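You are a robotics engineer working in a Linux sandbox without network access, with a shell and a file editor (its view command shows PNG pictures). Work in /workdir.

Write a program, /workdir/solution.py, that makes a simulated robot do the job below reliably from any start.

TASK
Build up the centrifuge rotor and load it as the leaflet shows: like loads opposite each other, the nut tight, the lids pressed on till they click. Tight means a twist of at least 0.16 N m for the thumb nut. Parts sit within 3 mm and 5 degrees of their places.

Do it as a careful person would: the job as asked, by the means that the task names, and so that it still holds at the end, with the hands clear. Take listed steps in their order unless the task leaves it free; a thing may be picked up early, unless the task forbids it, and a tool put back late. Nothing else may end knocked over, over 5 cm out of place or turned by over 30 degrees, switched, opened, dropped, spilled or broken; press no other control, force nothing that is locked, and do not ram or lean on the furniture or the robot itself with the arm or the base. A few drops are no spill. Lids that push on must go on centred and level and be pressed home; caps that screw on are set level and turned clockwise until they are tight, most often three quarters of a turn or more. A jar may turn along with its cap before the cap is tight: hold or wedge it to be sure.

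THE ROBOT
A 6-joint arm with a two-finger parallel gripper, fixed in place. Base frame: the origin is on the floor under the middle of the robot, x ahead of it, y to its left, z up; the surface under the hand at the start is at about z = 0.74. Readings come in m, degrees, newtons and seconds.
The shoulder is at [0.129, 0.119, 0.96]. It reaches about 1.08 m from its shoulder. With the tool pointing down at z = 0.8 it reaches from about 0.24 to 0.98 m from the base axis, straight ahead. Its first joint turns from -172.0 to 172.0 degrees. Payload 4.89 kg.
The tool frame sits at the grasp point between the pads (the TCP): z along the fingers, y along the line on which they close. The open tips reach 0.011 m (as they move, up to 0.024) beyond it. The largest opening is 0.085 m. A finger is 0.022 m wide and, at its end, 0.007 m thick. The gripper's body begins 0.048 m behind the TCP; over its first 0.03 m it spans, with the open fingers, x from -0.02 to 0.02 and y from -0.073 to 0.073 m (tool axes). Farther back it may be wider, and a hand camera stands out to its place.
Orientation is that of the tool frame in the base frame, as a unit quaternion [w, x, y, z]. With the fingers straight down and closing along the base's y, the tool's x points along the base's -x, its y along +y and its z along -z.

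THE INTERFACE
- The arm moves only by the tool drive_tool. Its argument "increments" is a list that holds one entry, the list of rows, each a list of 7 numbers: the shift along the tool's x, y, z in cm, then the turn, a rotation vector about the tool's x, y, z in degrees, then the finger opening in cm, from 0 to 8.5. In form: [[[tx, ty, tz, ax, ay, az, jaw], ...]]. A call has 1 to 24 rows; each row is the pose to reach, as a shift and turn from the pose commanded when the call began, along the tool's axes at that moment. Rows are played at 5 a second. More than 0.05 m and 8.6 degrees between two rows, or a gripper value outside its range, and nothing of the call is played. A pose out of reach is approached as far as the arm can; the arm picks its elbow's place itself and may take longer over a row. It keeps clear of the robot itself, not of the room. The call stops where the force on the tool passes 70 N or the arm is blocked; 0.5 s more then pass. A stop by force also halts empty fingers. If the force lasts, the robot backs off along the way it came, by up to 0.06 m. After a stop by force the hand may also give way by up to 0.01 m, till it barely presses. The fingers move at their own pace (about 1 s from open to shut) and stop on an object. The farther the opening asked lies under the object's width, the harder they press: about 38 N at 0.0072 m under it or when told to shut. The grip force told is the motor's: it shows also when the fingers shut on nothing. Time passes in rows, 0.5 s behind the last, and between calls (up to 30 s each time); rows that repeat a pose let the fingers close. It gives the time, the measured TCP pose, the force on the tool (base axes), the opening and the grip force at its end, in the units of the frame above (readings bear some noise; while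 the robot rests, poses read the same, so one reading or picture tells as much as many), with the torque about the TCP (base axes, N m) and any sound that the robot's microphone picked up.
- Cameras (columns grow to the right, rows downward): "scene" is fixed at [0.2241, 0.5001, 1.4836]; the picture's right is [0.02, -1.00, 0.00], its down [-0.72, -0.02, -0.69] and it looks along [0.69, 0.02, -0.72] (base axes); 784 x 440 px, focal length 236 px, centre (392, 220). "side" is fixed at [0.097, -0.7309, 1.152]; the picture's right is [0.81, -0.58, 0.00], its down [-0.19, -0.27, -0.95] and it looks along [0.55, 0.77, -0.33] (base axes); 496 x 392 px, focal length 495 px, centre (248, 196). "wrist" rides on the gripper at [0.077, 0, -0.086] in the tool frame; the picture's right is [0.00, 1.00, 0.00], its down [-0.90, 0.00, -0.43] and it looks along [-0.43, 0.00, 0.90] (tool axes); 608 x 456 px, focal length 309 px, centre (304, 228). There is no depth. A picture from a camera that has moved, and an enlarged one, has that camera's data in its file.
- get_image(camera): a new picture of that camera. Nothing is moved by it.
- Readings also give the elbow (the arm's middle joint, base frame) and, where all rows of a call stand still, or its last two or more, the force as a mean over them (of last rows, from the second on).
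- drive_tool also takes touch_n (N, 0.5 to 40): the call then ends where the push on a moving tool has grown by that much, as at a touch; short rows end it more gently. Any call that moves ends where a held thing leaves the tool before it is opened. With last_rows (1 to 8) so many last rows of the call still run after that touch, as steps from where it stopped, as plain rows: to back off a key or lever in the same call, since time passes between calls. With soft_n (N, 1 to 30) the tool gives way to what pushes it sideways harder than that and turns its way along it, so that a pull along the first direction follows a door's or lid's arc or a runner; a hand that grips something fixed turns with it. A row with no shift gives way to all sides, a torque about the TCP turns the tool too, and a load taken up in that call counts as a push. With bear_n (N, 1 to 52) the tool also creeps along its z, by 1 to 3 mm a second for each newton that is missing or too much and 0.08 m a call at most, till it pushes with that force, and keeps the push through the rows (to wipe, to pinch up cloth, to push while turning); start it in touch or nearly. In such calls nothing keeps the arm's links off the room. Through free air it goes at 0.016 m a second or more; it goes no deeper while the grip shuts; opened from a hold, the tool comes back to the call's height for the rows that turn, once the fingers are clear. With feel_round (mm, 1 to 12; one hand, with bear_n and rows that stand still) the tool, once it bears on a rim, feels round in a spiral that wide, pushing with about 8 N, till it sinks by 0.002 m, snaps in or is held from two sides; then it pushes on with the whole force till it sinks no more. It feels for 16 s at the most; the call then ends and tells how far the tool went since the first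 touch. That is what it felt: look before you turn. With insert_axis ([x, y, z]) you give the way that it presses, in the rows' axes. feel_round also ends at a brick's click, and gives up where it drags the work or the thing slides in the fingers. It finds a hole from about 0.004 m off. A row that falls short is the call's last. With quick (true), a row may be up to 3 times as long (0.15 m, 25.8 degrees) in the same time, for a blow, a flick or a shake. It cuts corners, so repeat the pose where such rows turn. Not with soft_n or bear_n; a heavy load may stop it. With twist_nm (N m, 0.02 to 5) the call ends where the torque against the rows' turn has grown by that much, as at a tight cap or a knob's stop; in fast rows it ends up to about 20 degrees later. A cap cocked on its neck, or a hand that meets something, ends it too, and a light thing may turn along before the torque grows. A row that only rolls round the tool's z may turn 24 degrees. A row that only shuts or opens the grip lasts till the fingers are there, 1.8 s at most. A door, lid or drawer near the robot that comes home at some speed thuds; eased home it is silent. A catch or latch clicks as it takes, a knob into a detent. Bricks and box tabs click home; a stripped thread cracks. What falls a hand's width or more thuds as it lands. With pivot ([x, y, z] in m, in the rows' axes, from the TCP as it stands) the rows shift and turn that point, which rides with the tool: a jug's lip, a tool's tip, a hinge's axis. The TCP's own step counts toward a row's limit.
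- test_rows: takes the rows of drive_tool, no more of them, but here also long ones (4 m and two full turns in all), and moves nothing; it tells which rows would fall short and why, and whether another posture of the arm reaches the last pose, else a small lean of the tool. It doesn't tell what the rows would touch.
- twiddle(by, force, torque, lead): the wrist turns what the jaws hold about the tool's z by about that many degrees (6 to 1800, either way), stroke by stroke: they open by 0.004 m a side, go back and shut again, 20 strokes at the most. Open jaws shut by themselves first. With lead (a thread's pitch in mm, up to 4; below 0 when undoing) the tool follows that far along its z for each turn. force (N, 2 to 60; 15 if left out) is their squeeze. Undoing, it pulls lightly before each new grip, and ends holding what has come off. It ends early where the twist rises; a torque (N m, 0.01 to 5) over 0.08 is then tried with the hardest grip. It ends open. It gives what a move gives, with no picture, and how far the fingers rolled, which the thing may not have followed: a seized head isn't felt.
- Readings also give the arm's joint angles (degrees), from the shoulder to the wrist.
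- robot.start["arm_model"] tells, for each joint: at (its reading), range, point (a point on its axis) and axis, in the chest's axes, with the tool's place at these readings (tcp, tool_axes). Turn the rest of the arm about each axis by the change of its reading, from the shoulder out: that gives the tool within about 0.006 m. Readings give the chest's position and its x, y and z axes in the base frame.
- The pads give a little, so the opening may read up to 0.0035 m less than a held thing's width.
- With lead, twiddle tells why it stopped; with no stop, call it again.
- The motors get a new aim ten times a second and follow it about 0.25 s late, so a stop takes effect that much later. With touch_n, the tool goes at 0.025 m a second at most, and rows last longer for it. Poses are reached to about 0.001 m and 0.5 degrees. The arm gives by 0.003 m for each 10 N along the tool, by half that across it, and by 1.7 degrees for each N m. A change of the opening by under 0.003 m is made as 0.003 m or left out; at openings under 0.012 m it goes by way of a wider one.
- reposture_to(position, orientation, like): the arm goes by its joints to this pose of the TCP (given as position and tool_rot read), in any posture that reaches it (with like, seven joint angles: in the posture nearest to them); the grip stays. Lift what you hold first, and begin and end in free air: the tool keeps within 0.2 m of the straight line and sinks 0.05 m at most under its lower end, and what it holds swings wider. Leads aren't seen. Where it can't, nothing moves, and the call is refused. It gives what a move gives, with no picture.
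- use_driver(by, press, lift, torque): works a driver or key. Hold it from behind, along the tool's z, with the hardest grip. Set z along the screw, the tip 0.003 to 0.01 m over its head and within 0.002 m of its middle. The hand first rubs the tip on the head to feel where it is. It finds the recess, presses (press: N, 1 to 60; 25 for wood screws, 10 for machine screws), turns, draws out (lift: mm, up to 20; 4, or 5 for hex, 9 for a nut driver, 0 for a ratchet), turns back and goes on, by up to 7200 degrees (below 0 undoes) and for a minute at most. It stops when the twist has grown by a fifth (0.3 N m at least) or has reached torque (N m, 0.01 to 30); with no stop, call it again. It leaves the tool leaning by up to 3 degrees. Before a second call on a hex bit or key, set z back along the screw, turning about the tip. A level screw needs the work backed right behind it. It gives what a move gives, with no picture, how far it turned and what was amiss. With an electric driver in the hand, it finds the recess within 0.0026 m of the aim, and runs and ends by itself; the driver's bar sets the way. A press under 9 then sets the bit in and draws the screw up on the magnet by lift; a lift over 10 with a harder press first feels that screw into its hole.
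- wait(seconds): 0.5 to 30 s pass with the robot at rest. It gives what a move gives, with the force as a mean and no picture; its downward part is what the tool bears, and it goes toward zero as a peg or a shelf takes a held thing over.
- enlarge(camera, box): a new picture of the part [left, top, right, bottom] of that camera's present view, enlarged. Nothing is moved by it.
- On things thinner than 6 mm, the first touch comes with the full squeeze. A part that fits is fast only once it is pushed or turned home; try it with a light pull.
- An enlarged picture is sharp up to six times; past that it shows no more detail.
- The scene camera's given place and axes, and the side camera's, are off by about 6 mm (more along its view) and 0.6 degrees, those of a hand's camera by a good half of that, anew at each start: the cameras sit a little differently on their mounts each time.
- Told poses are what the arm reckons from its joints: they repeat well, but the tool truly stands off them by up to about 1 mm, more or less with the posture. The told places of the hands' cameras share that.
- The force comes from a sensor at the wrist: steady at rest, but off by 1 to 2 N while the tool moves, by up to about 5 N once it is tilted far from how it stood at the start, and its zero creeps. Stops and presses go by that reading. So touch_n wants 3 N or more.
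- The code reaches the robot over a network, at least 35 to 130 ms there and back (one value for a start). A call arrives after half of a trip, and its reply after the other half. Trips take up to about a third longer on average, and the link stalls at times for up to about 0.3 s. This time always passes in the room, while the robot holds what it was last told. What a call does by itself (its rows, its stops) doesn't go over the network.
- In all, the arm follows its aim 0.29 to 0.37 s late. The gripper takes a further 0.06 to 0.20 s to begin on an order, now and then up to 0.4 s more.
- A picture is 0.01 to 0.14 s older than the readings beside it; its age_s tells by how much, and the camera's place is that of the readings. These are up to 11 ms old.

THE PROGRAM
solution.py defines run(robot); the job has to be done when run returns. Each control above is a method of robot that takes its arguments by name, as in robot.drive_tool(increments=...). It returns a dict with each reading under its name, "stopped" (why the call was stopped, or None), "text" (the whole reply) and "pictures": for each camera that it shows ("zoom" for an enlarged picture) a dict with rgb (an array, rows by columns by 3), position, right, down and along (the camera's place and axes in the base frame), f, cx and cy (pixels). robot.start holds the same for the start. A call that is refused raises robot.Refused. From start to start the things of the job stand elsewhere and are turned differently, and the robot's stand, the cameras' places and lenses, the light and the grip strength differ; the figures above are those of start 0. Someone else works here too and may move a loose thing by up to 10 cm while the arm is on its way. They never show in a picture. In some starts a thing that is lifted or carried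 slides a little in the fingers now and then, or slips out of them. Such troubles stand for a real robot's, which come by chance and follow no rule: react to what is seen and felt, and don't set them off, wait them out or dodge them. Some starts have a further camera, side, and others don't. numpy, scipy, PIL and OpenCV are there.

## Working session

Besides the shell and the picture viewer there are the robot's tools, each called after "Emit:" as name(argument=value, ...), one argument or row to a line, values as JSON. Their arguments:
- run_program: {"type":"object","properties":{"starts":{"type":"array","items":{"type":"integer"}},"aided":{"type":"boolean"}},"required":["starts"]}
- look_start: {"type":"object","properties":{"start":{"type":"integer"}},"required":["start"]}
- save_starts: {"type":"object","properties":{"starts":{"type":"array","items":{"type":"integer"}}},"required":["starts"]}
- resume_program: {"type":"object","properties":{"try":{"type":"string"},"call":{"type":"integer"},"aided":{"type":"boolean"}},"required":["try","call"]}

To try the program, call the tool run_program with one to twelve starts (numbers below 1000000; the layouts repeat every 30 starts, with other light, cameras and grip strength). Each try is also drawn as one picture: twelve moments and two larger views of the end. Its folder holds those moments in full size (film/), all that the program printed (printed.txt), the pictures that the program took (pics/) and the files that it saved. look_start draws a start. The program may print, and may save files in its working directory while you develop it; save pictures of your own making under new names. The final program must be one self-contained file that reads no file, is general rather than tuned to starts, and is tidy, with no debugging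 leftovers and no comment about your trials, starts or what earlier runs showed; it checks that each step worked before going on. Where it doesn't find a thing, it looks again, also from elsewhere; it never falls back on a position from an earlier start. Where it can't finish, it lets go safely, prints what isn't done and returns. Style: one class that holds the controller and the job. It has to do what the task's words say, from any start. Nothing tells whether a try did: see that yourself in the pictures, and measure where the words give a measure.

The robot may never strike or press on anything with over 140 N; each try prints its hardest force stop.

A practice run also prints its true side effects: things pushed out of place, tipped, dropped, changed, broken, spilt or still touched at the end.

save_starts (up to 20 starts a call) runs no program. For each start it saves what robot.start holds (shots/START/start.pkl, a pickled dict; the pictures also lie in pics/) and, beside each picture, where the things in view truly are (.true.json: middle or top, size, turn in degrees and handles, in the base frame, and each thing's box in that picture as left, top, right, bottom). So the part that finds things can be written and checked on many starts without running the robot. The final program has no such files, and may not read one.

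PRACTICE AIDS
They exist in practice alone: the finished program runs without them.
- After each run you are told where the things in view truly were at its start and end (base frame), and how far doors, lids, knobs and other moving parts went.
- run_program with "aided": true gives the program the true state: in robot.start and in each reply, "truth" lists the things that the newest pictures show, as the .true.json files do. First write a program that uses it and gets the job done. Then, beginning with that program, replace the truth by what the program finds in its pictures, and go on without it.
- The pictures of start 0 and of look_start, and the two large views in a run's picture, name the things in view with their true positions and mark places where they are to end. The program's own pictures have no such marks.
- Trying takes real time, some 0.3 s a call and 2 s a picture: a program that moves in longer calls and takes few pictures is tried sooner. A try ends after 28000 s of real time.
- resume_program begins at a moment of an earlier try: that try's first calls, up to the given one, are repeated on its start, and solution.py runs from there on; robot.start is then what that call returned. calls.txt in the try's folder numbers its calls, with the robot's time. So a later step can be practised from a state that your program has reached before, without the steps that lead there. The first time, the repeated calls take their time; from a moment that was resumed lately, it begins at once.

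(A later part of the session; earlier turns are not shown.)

```bash
cd /workdir && ls dev tmp runs && wc -l dev/*.py && cat dev/build.sh && cat dev/p1_geom.py
```

```text
dev:
arm0.py
base.py
build.sh
cal0.py
cal1.py
data.py
e1.py
e2.py
e3.py
e4.py
e5.py
e6.py
e7.py
e8.py
fing.py
lg.sh
measure.py
mont.py
ov.py
p1_geom.py
p2_kinds.py
p3_view.py
p4_arm.py
p5_find.py
p6_job.py
pm.py
rect.py
trace.py

runs:
003_start0
004_start0
005_start0
006_start0
007_start0
008_start0
009_start0
010_start0
011_start0
011_start11
011_start13
011_start2
011_start27
011_start6
012_start0
012_start11
012_start2
013_start1
013_start27
013_start3
013_start4
013_start5
013_start7
014_start5

tmp:
a.py
a.txt
b.txt
cal0.pkl
cal11.pkl
cal13.pkl
cal2.pkl
cal27.pkl
cal6.pkl
clean.py
edit1.py
jaw.txt
known0.pkl
known11.pkl
known13.pkl
known2.pkl
known27.pkl
known6.pkl
m.png
m1.png
m2.png
meas.pkl
mon.txt
probe.py
scenes0.png
scenes1.png
scenes2.png
scenes3.png
scenes4.png
t.py
t2.py
t3.py
t4.py
t5.py
t6.py
t7.py
t8.py
    35 dev/arm0.py
    62 dev/base.py
    10 dev/cal0.py
    46 dev/cal1.py
    10 dev/data.py
    15 dev/e1.py
    24 dev/e2.py
    23 dev/e3.py
    14 dev/e4.py
    34 dev/e5.py
    24 dev/e6.py
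    24 dev/e7.py
    46 dev/e8.py
    16 dev/fing.py
    96 dev/measure.py
    13 dev/mont.py
    40 dev/ov.py
   159 dev/p1_geom.py
   117 dev/p2_kinds.py
    82 dev/p3_view.py
   123 dev/p4_arm.py
   243 dev/p5_find.py
   580 dev/p6_job.py
    14 dev/pm.py
    47 dev/rect.py
    79 dev/trace.py
  1976 total
cd /workdir; cat dev/p1_geom.py dev/p2_kinds.py dev/p3_view.py dev/p4_arm.py dev/p5_find.py dev/p6_job.py > tmp/clean.py
if [ "$1" = final ]; then cp tmp/clean.py solution.py; else cat tmp/clean.py dev/trace.py > solution.py; fi
python -m pyflakes solution.py 2>/dev/null; python -c "import ast;ast.parse(open('solution.py').read())"; wc -l tmp/clean.py
import functools
import itertools
from types import SimpleNamespace as Record

import cv2
import numpy as np
from scipy import ndimage, optimize
from scipy.spatial.transform import Rotation

MM = 0.001
TABLE = 0.74
WIDEST = 0.085
UP = np.array([0.0, 0.0, 1.0])


# ---------------------------------------------------------------- poses (4 x 4 matrices, metres)

def shift(x=0.0, y=0.0, z=0.0):
    pose = np.eye(4)
    pose[:3, 3] = x, y, z
    return pose


def turn(axis, degrees):
    pose = np.eye(4)
    pose[:3, :3] = Rotation.from_euler(axis, degrees, degrees=True).as_matrix()
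    return pose


def nudge(six):
    """The pose of a shift and a rotation vector."""
    pose = shift(*six[:3])
    pose[:3, :3] = Rotation.from_rotvec(six[3:]).as_matrix()
    return pose


def as_six(pose):
    return np.r_[pose[:3, 3], Rotation.from_matrix(pose[:3, :3]).as_rotvec()]


def inverse(pose):
    back = np.eye(4)
    back[:3, :3] = pose[:3, :3].T
    back[:3, 3] = -pose[:3, :3].T @ pose[:3, 3]
    return back


def carry(pose, points):
    return np.asarray(points) @ pose[:3, :3].T + pose[:3, 3]


def dot(one, other):
    return np.einsum('...i,...i->...', one, other)


def unit(vectors):
    return vectors / np.sqrt(dot(vectors, vectors) + 1e-24)[..., None]


def heading(vector):
    return np.degrees(np.arctan2(vector[1], vector[0]))


def level(pose):
    """The pose without its tilt."""
    return shift(*pose[:3, 3]) @ turn('z', heading(pose[:, 0]))


def wrap(degrees, period=360.0):
    return (degrees + period / 2) % period - period / 2


# ---------------------------------------------------------------- shapes (given in millimetres)

def ring(z, half_x, half_y=None, radius=None, facets=6):
    """A level rectangle with rounded corners, or a circle if only half_x is given."""
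    if half_y is None:
        angle = np.arange(32) * np.pi / 16
        return np.c_[half_x * np.cos(angle), half_x * np.sin(angle), np.full(32, z)]
    points = []
    for k, (sx, sy) in enumerate([(1, 1), (-1, 1), (-1, -1), (1, -1)]):
        for angle in (k + np.linspace(0, 1, facets + 1)) * np.pi / 2:
            points.append([sx * (half_x - radius) + radius * np.cos(angle),
                           sy * (half_y - radius) + radius * np.sin(angle), z])
    return np.array(points)


def loft(rings, pose=np.eye(4), spacing=2.0, skip=(), painted=True):
    """Samples the edges of a surface that runs through the rings, but for the rings in skip.

    Each row holds a point, the edge's direction, the normals of the two faces that meet there,
    whether the edge is sharp (the others only show as outline) and whether it has the part's colour.
    """
    rings = np.array(rings, float) * MM
    following = np.roll(rings, -1, axis=1)
    sides = unit(np.cross(following[:-1] - rings[:-1], rings[1:] - rings[:-1]))
    caps = np.broadcast_to(UP, sides[:1].shape)
    faces = np.concatenate([-caps, sides, caps])
    rows = []

    def sample(start, end, one, other):
        length = np.linalg.norm(end - start)
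        count = int(length / (spacing * MM) + 0.63) or 1
        for t in (np.arange(count) + 0.5) / count:
            rows.append([*(start + t * (end - start)), *((end - start) / length),
                         *one, *other, one @ other < 0.9, painted])

    for k, i in np.ndindex(rings.shape[:2]):
        if k not in skip:
            sample(rings[k, i], following[k, i], faces[k, i], faces[k + 1, i])
        if k < len(sides) and np.linalg.norm(rings[k + 1, i] - rings[k, i]) > 2.6 * MM:
            sample(rings[k, i], rings[k + 1, i], sides[k, i - 1], sides[k, i])
    return moved(np.array(rows), pose)


def moved(edges, pose):
    edges = edges.copy()
    edges[:, :12] = (edges[:, :12].reshape(-1, 4, 3) @ pose[:3, :3].T).reshape(-1, 12)
    edges[:, :3] += pose[:3, 3]
    return edges


def block(x, y, z, pose=np.eye(4)):
    """A box as its pose and half sizes; each extent is a (low, high) pair or a half size."""
    low, high = np.array([e if np.ndim(e) else (-e, e) for e in (x, y, z)], float).T * MM
    return pose @ shift(*(low + high) / 2), (high - low) / 2


def placed(blocks, pose):
    return [(pose @ where, half) for where, half in blocks]


def behind(points, eye, blocks, grow=-0.3 * MM):
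    """Which points the blocks hide from the eye."""
    if not blocks or not len(points):
        return np.zeros(len(points), bool)
    poses, halves = (np.array(column) for column in zip(*blocks))
    sights, offsets = unit(points - eye), poses[:, :3, 3] - eye
    middle = unit(sights.mean(0))
    spans = np.arcsin(np.minimum(np.linalg.norm(halves + 2 * MM, axis=1) / np.linalg.norm(offsets, axis=1), 1))
    near = np.arccos(np.clip(unit(offsets) @ middle, -1, 1)) < spans + np.arccos((sights @ middle).min() - 1e-9)
    enter, leave = np.zeros((near.sum(), 1)), np.ones((near.sum(), 1))
    for axes, half in zip(poses[near, :3, :3].T, halves[near].T + grow):
        way = axes.T @ (points - eye).T + 1e-12
        centre, half = dot(axes.T, offsets[near])[:, None] / way, half[:, None] / np.abs(way)
        enter, leave = np.maximum(enter, centre - half), np.minimum(leave, centre + half)
    return (enter < leave).any(0)


def gap(points, blocks, far=0.05):
    """The least distance from the points to the blocks, up to far; below zero if inside."""
    least = far
    low, high = points.min(0), points.max(0)
    for pose, half in blocks:
        if np.linalg.norm(np.clip(pose[:3, 3], low, high) - pose[:3, 3]) < np.linalg.norm(half) + least:
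            x, y, z = np.abs(pose[:3, :3].T @ (points - pose[:3, 3]).T) - half[:, None]
            outside = np.sqrt(sum(np.maximum(e, 0) ** 2 for e in (x, y, z)))
            least = min(least, (outside + np.minimum(np.maximum(np.maximum(x, y), z), 0)).min())
    return least
```

```bash
cd /workdir && cat dev/p2_kinds.py dev/p3_view.py
```

```text
# ---------------------------------------------------------------- the parts (z up from the foot)

def disc(radius, z):
    """Blocks that fill a cylinder."""
    return [block(0.92 * radius, 0.38 * radius, z, turn('z', a)) for a in (0, 45, 90, 135)]


def make_kind(name, count, paint, period, edges, solid, hull, rests=(), grips=()):
    """A kind of part.

    It looks the same after a turn by period (0: any turn). Its solid blocks hide things, and its
    hull blocks are kept clear of. Rests are the turns in which it can lie, besides upright.
    Grips are pairs of a closing direction and a width, with the heights at which to take it.
    """
    edges = np.vstack(edges)
    poses = []
    for rest in [np.eye(4), *rests]:
        points = carry(rest, edges[:, :3])
        low, high = points.min(0), points.max(0)
        poses.append(shift(*-(low + high)[:2] / 2, -low[2]) @ rest)
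    return Record(name=name, count=count, paint=paint, period=period, edges=edges, solid=solid,
                  hull=hull, rests=poses, grips=grips, height=edges[:, 2].max(),
                  radius=np.hypot(edges[:, 0], edges[:, 1]).max(),
                  skin=np.unique(np.round(edges[:, :3] / 0.005), axis=0, return_index=True)[1])


def stand_kind():
    edges = [loft([ring(0, 95, 95, 2, 2), ring(10, 95, 95, 2, 2), ring(11, 94, 94, 1, 2)], spacing=6),
             loft([ring(11, 22), ring(15, 17), ring(46, 17)], skip=[1]),
             loft([ring(46, 7, 7, 1.6, 3), ring(76.7, 7, 7, 1.6, 3), ring(80, 5, 5, 0.1, 3)]),
             loft([ring(80, 4), ring(93, 4), ring(95, 3)], skip=[0, 1])]
    solid = [block(94, 94, (0, 11)), *disc(17, (11, 46)), block(6.5, 6.5, (46, 77)), block(3, 3, (80, 93))]
    hull = [block(95, 95, (0, 11)), block(17, 17, (11, 46)), block(7, 7, (46, 95))]
    return make_kind('stand', 1, 'plain', 90, edges, solid, hull)


def rotor_kind():
    half = [(75.2, 0), (81.1, 5.9), (81.1, 22), (73.5, 22), (70, 18.5), (70, 11.5),
            (62.2, 11.5), (62.2, 18.5), (58.7, 22)]
    outline = np.array(half + [(-x, z) for x, z in half[::-1]])
    arm = loft([np.c_[outline, np.full(len(outline), y)] for y in (29.9, 36.8)], turn('x', 90), 4)
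    hub = loft([ring(12, 16, 16, 9.3), ring(35, 16, 16, 9.3), ring(36, 15, 15, 8.3),
                ring(36, 7.2, 7.2, 0.2), ring(34, 7.2, 7.2, 0.2)], skip=[0, 4])
    y = (-36.8, -29.9)
    beam = [block(59, y, (0, 22)), block(75, y, (0, 11.5)),
            block((73, 81), y, (6, 22)), block((-81, -73), y, (6, 22))]
    quarters = [turn('z', a) for a in (0, 90, 180, 270)]
    solid = [b for q in quarters for b in placed(beam, q)]
    solid += [block(31, 31, (0, 12)), block(15.5, 11, (0, 35)), block(11, 15.5, (0, 35))]
    hull = [block(81.1, y, (0, 22), q) for q in quarters] + [block(31, 31, (0, 12)), block(16, 16, (0, 36))]
    return make_kind('rotor', 1, 'black', 90, [moved(arm, q) for q in quarters] + [hub], solid, hull,
                     [turn('x', 180)], [(0, 32, [27])])


def nut_kind():
    edges = [loft([ring(2, 4.4), ring(0, 4.4), ring(0, 15.1), ring(16, 15.1), ring(16, 4.4), ring(14, 4.4)],
                  skip=[0, 5])]
    return make_kind('nut', 1, 'yellow', 0, edges, disc(15, (0, 16)), disc(15.1, (0, 16)),
                     [turn('x', 90)], [(0, 30, [12])])


def bucket_kind():
    wall = [ring(z, 29 - inset, 20 - inset, 6 - inset)
            for z, inset in [(0, 1.6), (2, 0), (65.3, 0), (66.3, 1), (66.3, 2), (65.3, 3), (64, 3)]]
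    pin = loft([ring(29, 3.5)[::2], ring(36.3, 3.5)[::2], ring(37, 2.8)[::2]],
               shift(z=0.0492) @ turn('y', 90), skip=[1])
    return make_kind('bucket', 4, 'plain', 180, [loft(wall, spacing=3, skip=[6]), pin, moved(pin, turn('z', 180))],
                     [block(28, 19, (1, 63))], [block(29, 20, (0, 66.3)), block(37, 3.5, (45.7, 52.7))],
                     [turn('x', 90), turn('y', 80.3), turn('x', 180)],
                     [(90, 40, [61, 35]), (0, 58, [62, 30])])


def adapter_kind(paint, radius, holes):
    body = [ring(z, 25.55 - inset, 16.55 - inset, 2, 1) for z, inset in [(0, 1), (1.7, 0), (73, 0)]]
    bores = [loft([ring(73, radius + 4), ring(73, radius + 1), ring(72, radius), ring(70, radius)],
                  shift(x * MM), skip=[0, 3]) for x in holes]
    return make_kind(paint + ' adapter', 2, paint, 180, [loft(body, spacing=3), *bores],
                     [block(24.5, 15.5, (1, 71))], [block(25.6, 16.6, (0, 73))],
                     [turn('x', 90), turn('y', 90), turn('x', 180)],
                     [(90, 33, [72, 45]), (0, 51, [72, 45])])


def vial_kind(name, count, paint, body, cap, shoulder, height):
    crown = [ring(height - 1 + np.sin(a), cap - 1 + np.cos(a)) for a in np.linspace(0, np.pi / 2, 5)]
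    edges = [loft([ring(0, body - 0.6), ring(0.6, body), ring(shoulder, body)], spacing=4, skip=[2], painted=False),
             loft([ring(shoulder, cap), *crown])]
    return make_kind(name, count, paint, 0, edges, disc(cap, (shoulder, height - 1)) + disc(body, (1, shoulder)),
                     disc(cap, (0, height)), [turn('x', 89)], [(0, 2 * cap, [height - 9])])


def lid_kind():
    rim = loft([ring(0, 32.2, 23.3, 7.8), ring(8, 32.2, 23.3, 7.8), ring(10.25, 29.9, 21, 5.6)])
    dome = loft([ring(10.25, 29.9, 21, 5.6), ring(55, 29.9, 21, 5.6), ring(57.2, 27.7, 18.8, 3.4)],
                spacing=4, skip=[0], painted=False)
    return make_kind('lid', 4, 'teal', 180, [rim, dome], [block(30.7, 21.8, (0.5, 8))],
                     [block(32.2, 23.3, (0, 10)), block(29.9, 21, (10, 57.2))],
                     [turn('x', 92.6), turn('y', 92.6), turn('x', 180)],
                     [(90, 42, [38]), (0, 60, [38, 30])])


def rack_kind():
    holes = [(x, side * y, r) for x, y, r in [(-50.5, 26, 9.5), (-0.5, 26, 9.5), (51.5, 29, 13.5)]
             for side in (1, -1)]
    bores = [loft([ring(35, r + 3), ring(35, r), ring(33, r)], shift(x * MM, y * MM), skip=[0, 2])[::2]
             for x, y, r in holes]
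    body = loft([ring(0, 75, 50, 0.5, 1), ring(35, 75, 50, 0.5, 1)], spacing=5)
    return make_kind('rack', 1, 'plain', 360, [body, *bores], [block(74, 49, (0, 34))], [block(75, 50, (0, 35))])


STAND, ROTOR, NUT, BUCKET, LID, RACK = (
    stand_kind(), rotor_kind(), nut_kind(), bucket_kind(), lid_kind(), rack_kind())
BLUE, YELLOW = adapter_kind('blue', 8.5, [-12.5, 12.5]), adapter_kind('yellow', 13, [0])
TUBE = vial_kind('tube', 4, 'red', 8.05, 9.3, 87.4, 101)
BOTTLE = vial_kind('bottle', 2, 'green', 12.5, 13.7, 86.5, 100.3)
KINDS = [BLUE, YELLOW, BOTTLE, TUBE, ROTOR, LID, NUT, STAND, RACK, BUCKET]

# ---------------------------------------------------------------- pictures

def camera_pose(picture):
    pose = shift(*picture['position'])
    pose[:3, :3] = Rotation.from_matrix(np.c_[picture['right'], picture['down'], picture['along']]).as_matrix()
    return pose


def project(view, points):
    local = carry(inverse(view.pose), points)
    depth = np.maximum(local[..., 2], 1e-3)
    return view.f * local[..., :2] / depth[..., None] + view.centre, depth


def rays(view, pixels):
    flat = (np.asarray(pixels, float) - view.centre) / view.f
    return np.concatenate([flat, np.ones(flat.shape[:-1] + (1,))], -1) @ view.pose[:3, :3].T


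def softened(view, sigma):
    level = max(-1, int(round(2 * np.log2(sigma))))
    if level not in view.made:
        view.made[level] = cv2.GaussianBlur(view.rgb * np.uint16(64), (0, 0), 2 ** (level / 2))
    return view.made[level]


def read(image, pixels):
    pixels = (pixels - 0.5).astype(np.float32)
    return cv2.remap(image, pixels[..., 0], pixels[..., 1], cv2.INTER_LINEAR,
                     borderMode=cv2.BORDER_REPLICATE)


def in_frame(view, pixels, margin=3):
    return ((pixels > margin) & (pixels < np.array(view.rgb.shape[1::-1]) - margin)).all(-1)


def showing(view, shape, pose, others=()):
    """Indices of the shape's edge samples that the view should show."""
    edges = shape.edges
    middle, depth = project(view, carry(pose, [0, 0, shape.height / 2]))
    if not in_frame(view, middle, -2 * view.f * np.hypot(shape.radius, shape.height / 2) / depth):
        return np.zeros(0, int)
    eye = carry(inverse(pose), view.pose[:3, 3])
    sight = unit(eye - edges[:, :3])
    one, other = dot(sight, edges[:, 6:9]), dot(sight, edges[:, 9:12])
    outline = one * other < 0
    crease = (edges[:, 12] > 0) & (np.minimum(one, other) > 0)
    end_on = np.abs(dot(sight, edges[:, 3:6])) > 0.97
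    index = np.flatnonzero((outline | crease) & ~end_on)
    index = index[in_frame(view, project(view, carry(pose, edges[index, :3]))[0])]
    index = index[~behind(edges[index, :3], eye, shape.solid)]
    return index[~behind(carry(pose, edges[index, :3]), view.pose[:3, 3], others, 0.7 * MM)]


def match_edges(view, edges, reach):
    """Looks across each edge sample, as far as reach (m), for a step in the picture.

    Gives the pixels, their normals, the step's offset along them, its weight, and the
    metres to a pixel.
    """
    pixels, depth = project(view, edges[:, :3])
    along = unit(project(view, edges[:, :3] + 1e-4 * edges[:, 3:6])[0] - pixels)
    across = along[:, ::-1] * [1, -1]
    scale = depth / view.f
    span = max(reach / np.median(scale), 2.0)
    step = max(span / 7, 0.6)
    offsets = np.arange(-10, 11) * step
    image = softened(view, max(0.8 * step, 0.8))
    line = pixels[:, None] + offsets[:, None] * across[:, None]
    profile = sum(read(image, line + k * 1.5 * step * along[:, None]) for k in (-1, 0, 1)) / (3 * 64)
    change = profile[:, 2:] - profile[:, :-2]
    slope = np.sqrt(dot(change, change) / 3) * 200 / view.white.mean()
    before, middle, after = slope[:, :-2], slope[:, 1:-1], slope[:, 2:]
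    peak = (middle >= before) & (middle > after)
    place = offsets[2:-2] + step * 0.5 * (before - after) / np.minimum(before - 2 * middle + after, -1e-6)
    strength = peak * middle ** 2 / (middle ** 2 + 25)
    best = (strength * middle ** 0.3 * np.exp(-np.minimum((place / span) ** 2, 9))).argmax(1)
    rows = np.arange(len(best))
    weight = strength[rows, best]
    return pixels, across, np.where(weight > 0, place[rows, best], span), weight, scale
```

```bash
cd /workdir && cat dev/p4_arm.py dev/p5_find.py
```

```text
# ---------------------------------------------------------------- the arm and its hand

def hand_at(x, y, z, yaw, lean=0.0):
    """The tool pointing down, turned by yaw and leaning about its closing axis."""
    return shift(x, y, z) @ turn('z', yaw) @ turn('y', 180 + lean)


def measure_arm(start):
    """The link lengths and joint ranges, from the arm's own model."""
    model = start['arm_model']
    base, shoulder, _, elbow, wrist, knuckle, flange = np.array(model['point'])
    side, reach, spin = np.array(model['axis'])[[1, 5, 6]]
    centre = knuckle + reach * ((flange - knuckle) @ reach)
    return Record(foot=base + start['chest position'], side=(knuckle - base) @ side,
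                  upper=np.linalg.norm(np.cross(elbow - shoulder, side)),
                  fore=np.linalg.norm(np.cross(wrist - elbow, side)),
                  wrist=np.linalg.norm(centre - knuckle), hand=(model['tcp'] - centre) @ spin,
                  limits=np.delete(np.array(model['range']), 2, axis=0))


def joints_for(arm, tool):
    """The six joint angles (degrees) for a tool pose, elbow up; None if it is out of reach."""
    centre = tool[:3, 3] - arm.hand * tool[:3, 2] - arm.foot
    radius = np.hypot(*centre[:2])
    if radius < arm.side + 0.05:
        return None
    swing = np.arctan2(centre[1], centre[0]) - np.arcsin(arm.side / radius)
    out = np.array([np.cos(swing), np.sin(swing), 0.0])
    side = np.array([-out[1], out[0], 0.0])
    link = unit(np.cross(tool[:3, 2], side))
    wrist = centre - arm.wrist * link
    span = np.array([wrist @ out, wrist[2]])
    bend = (span @ span - arm.upper ** 2 - arm.fore ** 2) / (2 * arm.upper * arm.fore)
    if abs(bend) > 1:
        return None
    bend = np.arccos(bend)
    lift = np.arctan2(*span) - np.arctan2(arm.fore * np.sin(bend), arm.upper + arm.fore * np.cos(bend))
    return np.degrees([swing, lift, bend, lift + bend + np.arctan2(link[2], link @ out),
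                       np.arccos(np.clip(tool[:3, 2] @ side, -1, 1)),
                       np.arctan2(link @ tool[:3, 1], -link @ tool[:3, 0])])


def posture(arm, angles):
    """The tool pose at these joint angles, and the chain of points from elbow to wrist."""
    swing, lift, bend, tip, tilt, spin = np.radians(angles)
    out = np.array([np.cos(swing), np.sin(swing), 0.0])
    side = np.array([-out[1], out[0], 0.0])
    link = np.cos(tip - lift - bend) * out + np.sin(tip - lift - bend) * UP
    elbow = arm.foot + arm.upper * (np.sin(lift) * out + np.cos(lift) * UP)
    wrist = elbow + arm.fore * (np.sin(lift + bend) * out + np.cos(lift + bend) * UP)
    centre = wrist + arm.side * side + arm.wrist * link
    z = np.cos(tilt) * side + np.sin(tilt) * np.cross(side, link)
    x = -np.cos(spin) * link - np.sin(spin) * np.cross(z, link)
    tool = shift(*centre + arm.hand * z)
    tool[:3, :3] = np.c_[x, np.cross(z, x), z]
    return tool, np.array([elbow, wrist, wrist + arm.side * side, centre])


def rows_between(start, goal, step=0.045):
    """How many rows it takes from one pose to another, with at most step (m) and 8 degrees to a row."""
    six = as_six(inverse(start) @ goal)
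    return max(np.linalg.norm(six[:3]) / step, np.degrees(np.linalg.norm(six[3:])) / 8)


def line(start, goal, step=0.045):
    six, count = as_six(inverse(start) @ goal), int(rows_between(start, goal, step)) + 1
    return [start @ nudge(six * k / count) for k in range(1, count + 1)]


def arc(arm, start, goal):
    """The poses of the way on which all joints turn evenly."""
    ends = joints_for(arm, start), joints_for(arm, goal)
    way = [posture(arm, angles)[0] for angles in np.linspace(*ends, 9)]
    count = 8 * max(map(rows_between, way, way[1:]))
    return [posture(arm, angles)[0] for angles in np.linspace(*ends, int(count) + 2)[1:]]


def lean_of(tool):
    return np.degrees(np.arccos(np.clip(-tool[2, 2], -1, 1)))


def tip_reach(width):
    """How far the finger tips reach beyond the tool's origin at this opening."""
    return np.sqrt(0.0565 ** 2 - (width / 2 - 0.005) ** 2) - 0.0314


def hand_blocks(width):
    """The hand in the tool frame: pads first, then links, palm, body and camera."""
    h, t = width / 2 / MM, tip_reach(width) / MM
    finger = [(11, (h, h + 6.5), (t - 37.5, t)), (7.5, (h + 6.5, h + 13.5), (t - 45, t - 6)),
              (14, (h, h + 32), (t - 60, t - 38)), (19.5, (20, 61 + 12 * h / 42.5), (-95, t - 55))]
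    return [block(*sizes, turn('z', a)) for sizes in finger for a in (0, 180)] + [
        block(20, 42, (-100, -48)), block(36, 36, (-220, -97)),
        block((-57, -33), 15, (-122, -78)), block((62, 100), 13, (-118, -78))]


@functools.lru_cache(None)
def hand_points(millimetres):
    """Points all over the hand at this opening."""
    points = []
    for pose, half in hand_blocks(millimetres * MM):
        spacing = 0.007 if half.min() < 0.005 else 0.016
        grid = np.array(list(itertools.product(*[np.linspace(-1, 1, int(2 * h / spacing) + 2) for h in half])))
        points.append(carry(pose, grid[np.abs(grid).max(1) == 1] * half))
    return np.vstack(points)


@functools.lru_cache(None)
def holds_for(name):
    """The ways to hold a kind of part: the tool's pose in the part's frame, widths and a cost."""
    kind, holds = next(kind for kind in KINDS if kind.name == name), []
    for rank, (closing, width, heights) in enumerate(kind.grips):
        for (order, height), lean, bite in itertools.product(enumerate(heights), range(-165, 181, 15), (8, 4, 0)):
            tool = (hand_at(0, 0, height * MM, closing - 90, lean) @ shift(z=bite * MM - tip_reach(width * MM)))
            openings = [opening for opening in (round(width) + extra for extra in (18, 11, 7))
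                        if gap(carry(tool, hand_points(opening)), kind.hull) > 1.0 * MM
                        and gap(carry(tool @ shift(z=-0.02), hand_points(opening)), kind.hull) > 1.0 * MM]
            if openings:
                holds.append(Record(tool=tool, width=round(width), openings=openings,
                                    cost=1.5 * rank + 0.5 * order + (8 - bite) / 4))
    return holds


# ---------------------------------------------------------------- fitting shapes to pictures

HUES = {'red': (0, 20, 0.4), 'yellow': (45, 19, 0.45), 'green': (135, 27, 0.33),
        'teal': (186, 20, 0.2), 'blue': (222, 17, 0.4)}


def tint(view, paint):
    """Where a view shows one of the parts' colours, as 0 or 255."""
    if paint not in view.made:
        level = cv2.GaussianBlur(view.rgb, (0, 0), 0.7) / view.white.astype(np.float32)
        hue, sat, value = cv2.split(cv2.cvtColor(level, cv2.COLOR_RGB2HSV))
        masks = {name: (np.abs((hue + 180 - middle) % 360 - 180) < half) & (sat > least) & (value > 0.16)
                 for name, (middle, half, least) in HUES.items()}
        masks['black'] = (value < 0.36) & ((sat < 0.35) | (value < 0.16))
        masks['plain'] = (value > 0.3) & (sat < 0.2)
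        for name, mask in masks.items():
            view.made[name] = cv2.dilate(mask * np.uint8(255), np.ones((3, 3))) & unhidden(view)
    return view.made[paint]


def unhidden(view):
    """Where the hand leaves the view free, as 0 or 255."""
    if 'free' not in view.made:
        rows, cols = view.rgb.shape[:2]
        eye, pixels = view.pose[:3, 3], np.mgrid[4:cols:8, 4:rows:8].T
        hidden = behind(eye + rays(view, pixels).reshape(-1, 3), eye, view.hand, 2 * MM)
        view.made['free'] = cv2.resize(~hidden.reshape(pixels.shape[:2]) * np.uint8(255), (cols, rows))
    return view.made['free']


def edge_runs(view):
    """How the edges in a view run if they are level, as the cosine and sine of twice the angle."""
    if 'runs' not in view.made:
        rows, cols = view.rgb.shape[:2]
        picture = cv2.GaussianBlur(view.rgb.astype(np.float32), (0, 0), 0.7)
        u, v = ((np.arange(n, dtype=np.float32) + 0.5 - float(c)) / float(view.f)
                for n, c in zip((cols, rows), view.centre))
        du, dv = cv2.Sobel(picture, -1, 1, 0), cv2.Sobel(picture, -1, 0, 1)
        dx, dy = (du * (a - c * u[None, :, None]) + dv * (b - c * v[:, None, None])
                  for a, b, c in view.pose[:2, :3].tolist())
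        runs = cv2.merge([np.einsum('ijk,ijk->ij', a, b) for a, b in ((dx + dy, dx - dy), (dx, 2 * dy))])
        runs /= (np.einsum('ijk,ijk->ij', dx, dx) + np.einsum('ijk,ijk->ij', dy, dy)
                 + float(0.2 * view.white.mean()) ** 2)[..., None]
        runs = cv2.GaussianBlur(runs, (0, 0), 1.6 * MM * view.f / (view.pose[2, 3] - TABLE))
        view.made['runs'] = runs * (unhidden(view) > 0)[..., None]
    return view.made['runs']


def warped(view, image, origin, right, down, size):
    """An image of the view, laid on the plane grid with this origin and these steps."""
    lens = np.array([[view.f, 0, view.centre[0] - 0.5], [0, view.f, view.centre[1] - 0.5], [0, 0, 1]])
    matrix = lens @ view.pose[:3, :3].T @ np.c_[right, down, origin - view.pose[:3, 3]]
    return cv2.warpPerspective(image, matrix, size, flags=cv2.INTER_LINEAR | cv2.WARP_INVERSE_MAP)


def misfit(view, kind, pose, reach, others):
    """For each edge sample in view: its point, the way it is pulled, how far, and the weight."""
    edges = moved(kind.edges[showing(view, kind, pose, view.hand + others)], pose)
    if len(edges) < 12:
        return None
    pixels, across, offset, strength, scale = match_edges(view, edges, reach)
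    local = carry(inverse(view.pose), edges[:, :3])
    pull = np.c_[across, -(across * local[:, :2]).sum(1) / local[:, 2]] @ view.pose[:3, :3].T
    gap = offset * scale
    weight = strength / (1 + (gap / np.maximum(reach / 2, scale)) ** 2) ** 2
    return Record(points=edges[:, :3], pixels=pixels, painted=edges[:, 13] > 0, pull=pull, gap=gap,
                  weight=weight * min(1, 60 / len(edges)) / ((0.2 * MM) ** 2 + (0.5 * scale) ** 2),
                  met=strength * np.exp(-(gap / np.hypot(0.4 * MM, 0.8 * scale)) ** 2))


def slopes(found, frame):
    """How the gaps change with a small shift and turn in the frame."""
    pull = found.pull @ frame[:3, :3]
    return np.c_[pull, np.cross(carry(inverse(frame), found.points), pull)]


def spread(x, y, z, about_x, about_y, about_z):
    """What is expected of a pose's error (mm, degrees), as weights."""
    return np.r_[np.array([x, y, z]) * MM, np.radians([about_x, about_y, about_z])] ** -2


ON_TABLE = spread(20, 20, 0.01, 0.01, 0.01, 30)


def fit(kind, pose, views, others, prior=ON_TABLE, frame=None, reaches=(4, 3, 2, 1.2, 0.8)):
    """The pose near the given one at which the kind's edges best meet those in the views."""
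    frame = shift(*carry(pose, [0, 0, kind.height / 2])) if frame is None else frame
    local, six = inverse(frame) @ pose, np.zeros(6)
    for reach in reaches:
        matrix, vector = np.diag(prior), -prior * six
        for view in views:
            found = misfit(view, kind, pose, reach * MM, others)
            if found:
                rows = slopes(found, frame)
                matrix += rows.T @ (rows * found.weight[:, None])
                vector += rows.T @ (found.weight * found.gap)
        six = as_six(nudge(np.linalg.solve(matrix, vector)) @ nudge(six))
        pose = frame @ nudge(six) @ local
    return pose


def support(kind, pose, views, others):
    """How well the views bear out the kind at this pose (0 to 1), and on how many samples."""
    met, colour = [], []
    for view in views:
        found = misfit(view, kind, pose, 1.0 * MM, others)
        if found:
            met.extend(found.met)
            colour.extend(read(tint(view, kind.paint), found.pixels[None])[0, found.painted] / 255)
    if not colour:
        return 0.0, 0
    return np.mean(met) * min(1.0, np.mean(colour) / 0.6), len(met)


CELL, RISE = 0.003, 0.005


def level_map(patch, level, name):
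    """The mean of the views' edge runs, or of a colour, at a level over a patch of the table."""
    if (level, name) not in patch.maps:
        grid = np.r_[patch.low, TABLE + level * RISE], [CELL, 0, 0], [0, CELL, 0], patch.size
        total = np.zeros(patch.size[::-1] + (1 + (name == 'runs'),), np.float32)
        for view in patch.views:
            image = edge_runs(view) if name == 'runs' else unhidden(view) if name == 'free' else tint(view, name)
            cv2.accumulate(warped(view, image, *grid), total)
        layers = cv2.split(total)
        if name != 'free':
            count = level_map(patch, level, 'free')[0] + 80
            layers = [layer * (255 if name == 'runs' else 1) / count for layer in layers]
        patch.maps[level, name] = layers
    return patch.maps[level, name]


def guesses(patch, kind, rest):
    """Scores and poses, the likeliest first, for a kind that rests on the patch in the given way."""
    above = Record(pose=shift(z=3) @ turn('x', 180), f=100, centre=np.array([50, 50]), rgb=np.zeros((100, 100)))
    edges = moved(kind.edges[showing(above, kind, rest)], rest)
    edges = edges[np.unique(np.round(edges[:, :3] / (kind.radius / 5 + MM)), axis=0, return_index=True)[1]]
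    painted = edges[edges[:, 13] > 0]
    painted = painted[::len(painted) // 12 + 1]
    span = (kind.period or 1) if abs(rest[2, 2]) > 0.9 else 360
    extent = np.hypot(edges[:, 0], edges[:, 1]).max()
    pad = int(extent / CELL) + 2
    height, width = patch.size[1] - 2 * pad, patch.size[0] - 2 * pad

    def window(edge, name):
        col, row = np.round(edge[:2] / CELL).astype(int) + pad
        return [layer[row:row + height, col:col + width] for layer in level_map(patch, round(edge[2] / RISE), name)]

    best, best_yaw, score, colour = np.zeros((4, height, width), np.float32)
    for yaw in np.linspace(0, span, int(np.radians(span) * extent / 0.006) + 1, endpoint=False):
        score[:] = colour[:] = 0
        for edge in moved(edges, turn('z', yaw)):
            angle = 2 * np.arctan2(edge[3], -edge[4])
            for layer, factor in zip(window(edge, 'runs'), (np.cos(angle), np.sin(angle))):
                cv2.scaleAdd(layer, factor / len(edges), score, score)
        for edge in moved(painted, turn('z', yaw)):
            cv2.scaleAdd(window(edge, kind.paint)[0], 1 / (0.6 * len(painted)), colour, colour)
        score *= np.minimum(colour, 1, out=colour)
        best_yaw[score > best] = yaw
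        np.maximum(best, score, out=best)
    peaks = np.argwhere((best == cv2.dilate(best, np.ones((7, 7)))) & (best > 0.1))
    for row, col in sorted(peaks.tolist(), key=lambda peak: -best[tuple(peak)])[:60]:
        x, y = patch.low + (np.array([col, row]) + pad) * CELL
        yield best[row, col], shift(x, y, TABLE) @ turn('z', best_yaw[row, col]) @ rest


def raised_points(one, other):
    """Points above the table that two views from side by side both show clearly."""
    base = other.pose[:3, 3] - one.pose[:3, 3]
    right = unit(base)
    down = unit(np.cross(right, UP))
    ahead, f, size = np.cross(right, down), 260, (760, 480)
    corner = ahead - (size[0] * right + size[1] * down) / (2 * f)
    greys, frees = ([warped(view, image(view), view.pose[:3, 3] + corner, right / f, down / f, size)
                     for view in (one, other)]
                    for image in (lambda view: cv2.cvtColor(view.rgb, cv2.COLOR_RGB2GRAY), unhidden))
    least = int(f * np.linalg.norm(base) / (one.pose[2, 3] - TABLE + 0.9))
    matcher = cv2.StereoBM_create(80, 11)
    matcher.setMinDisparity(least)
    matcher.setTextureThreshold(900)
    matcher.setUniquenessRatio(25)
    matcher.setDisp12MaxDiff(1)
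    matcher.setSpeckleWindowSize(60)
    matcher.setSpeckleRange(12)
    disparity = matcher.compute(*greys) / 16
    frees = [cv2.erode(free, np.ones((15, 15))) > 200 for free in frees]
    rows, cols = np.nonzero((disparity > least) & frees[0])
    disparity = disparity[rows, cols]
    points = one.pose[:3, 3] + ((corner + (cols[:, None] * right + rows[:, None] * down) / f)
                                * (f * np.linalg.norm(base) / disparity)[:, None])
    return points[frees[1][rows, cols - disparity.astype(int)] & (points[:, 2] > TABLE + 0.025)]


def solids(things):
    return [piece for thing in things for piece in placed(thing.kind.solid, thing.pose)]


def hulls(things):
    return [piece for thing in things for piece in placed(thing.kind.hull, thing.pose)]


def skin(kind, pose):
    return carry(pose, kind.edges[kind.skin, :3])


def clashes(kind, pose, things):
    """Whether a part at this pose would take up room that known things hold."""
    def body(kind, pose):
        return np.vstack([skin(kind, pose), *[where[:3, 3] for where, _ in placed(kind.hull, pose)]])

    things = [thing for thing in things if {thing.kind.name, kind.name} != {'tube', 'rack'}]
    return gap(body(kind, pose), hulls(things)) < -3 * MM or any(
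        gap(body(thing.kind, thing.pose), placed(kind.hull, pose)) < -3 * MM for thing in things)


def camera_mount(mount, views, marks, things):
    """The hand camera's place in the tool frame on which the views agree about the marks' tops.

    Gives the mount and the typical disagreement that is left (m).
    """
    tops = np.array([carry(mark.pose, [0, 0, mark.kind.height]) for mark in marks])
    sightings = []
    for view, (k, mark) in itertools.product(views, enumerate(marks)):
        others = solids(thing for thing in things if thing is not mark)
        if len(showing(view, mark.kind, mark.pose, view.hand + others)) > 0.8 * len(showing(view, mark.kind, mark.pose)) > 30:
            pose = fit(mark.kind, mark.pose, [view], others, spread(10, 10, 4, 0.3, 0.3, 3), reaches=(8, 6, 4, 3, 2, 1.2))
            if support(mark.kind, pose, [view], others)[0] > 0.4:
                top = carry(inverse(view.pose), carry(pose, [0, 0, mark.kind.height]))
                sightings.append((inverse(view.tool), k, top[:2] / top[2]))
    if len(sightings) < 12:
        return mount, np.inf
    backs, index, seen = (np.array(column) for column in zip(*sightings))

    def misses(x):
        points = np.c_[tops[:, :2] + x[6:].reshape(-1, 2) * MM, tops[:, 2], np.ones(len(tops))][index]
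        local = np.einsum('nij,nj->ni', inverse(mount @ nudge(x[:6] * MM)) @ backs, points)
        return np.r_[((local[:, :2] / local[:, 2:3] - seen) / 0.001).ravel(), x[:6] / 10]

    best = optimize.least_squares(misses, np.zeros(6 + 2 * len(marks)), loss='soft_l1')
    return mount @ nudge(best.x[:6] * MM), np.median(np.abs(best.fun)) * 0.001
```

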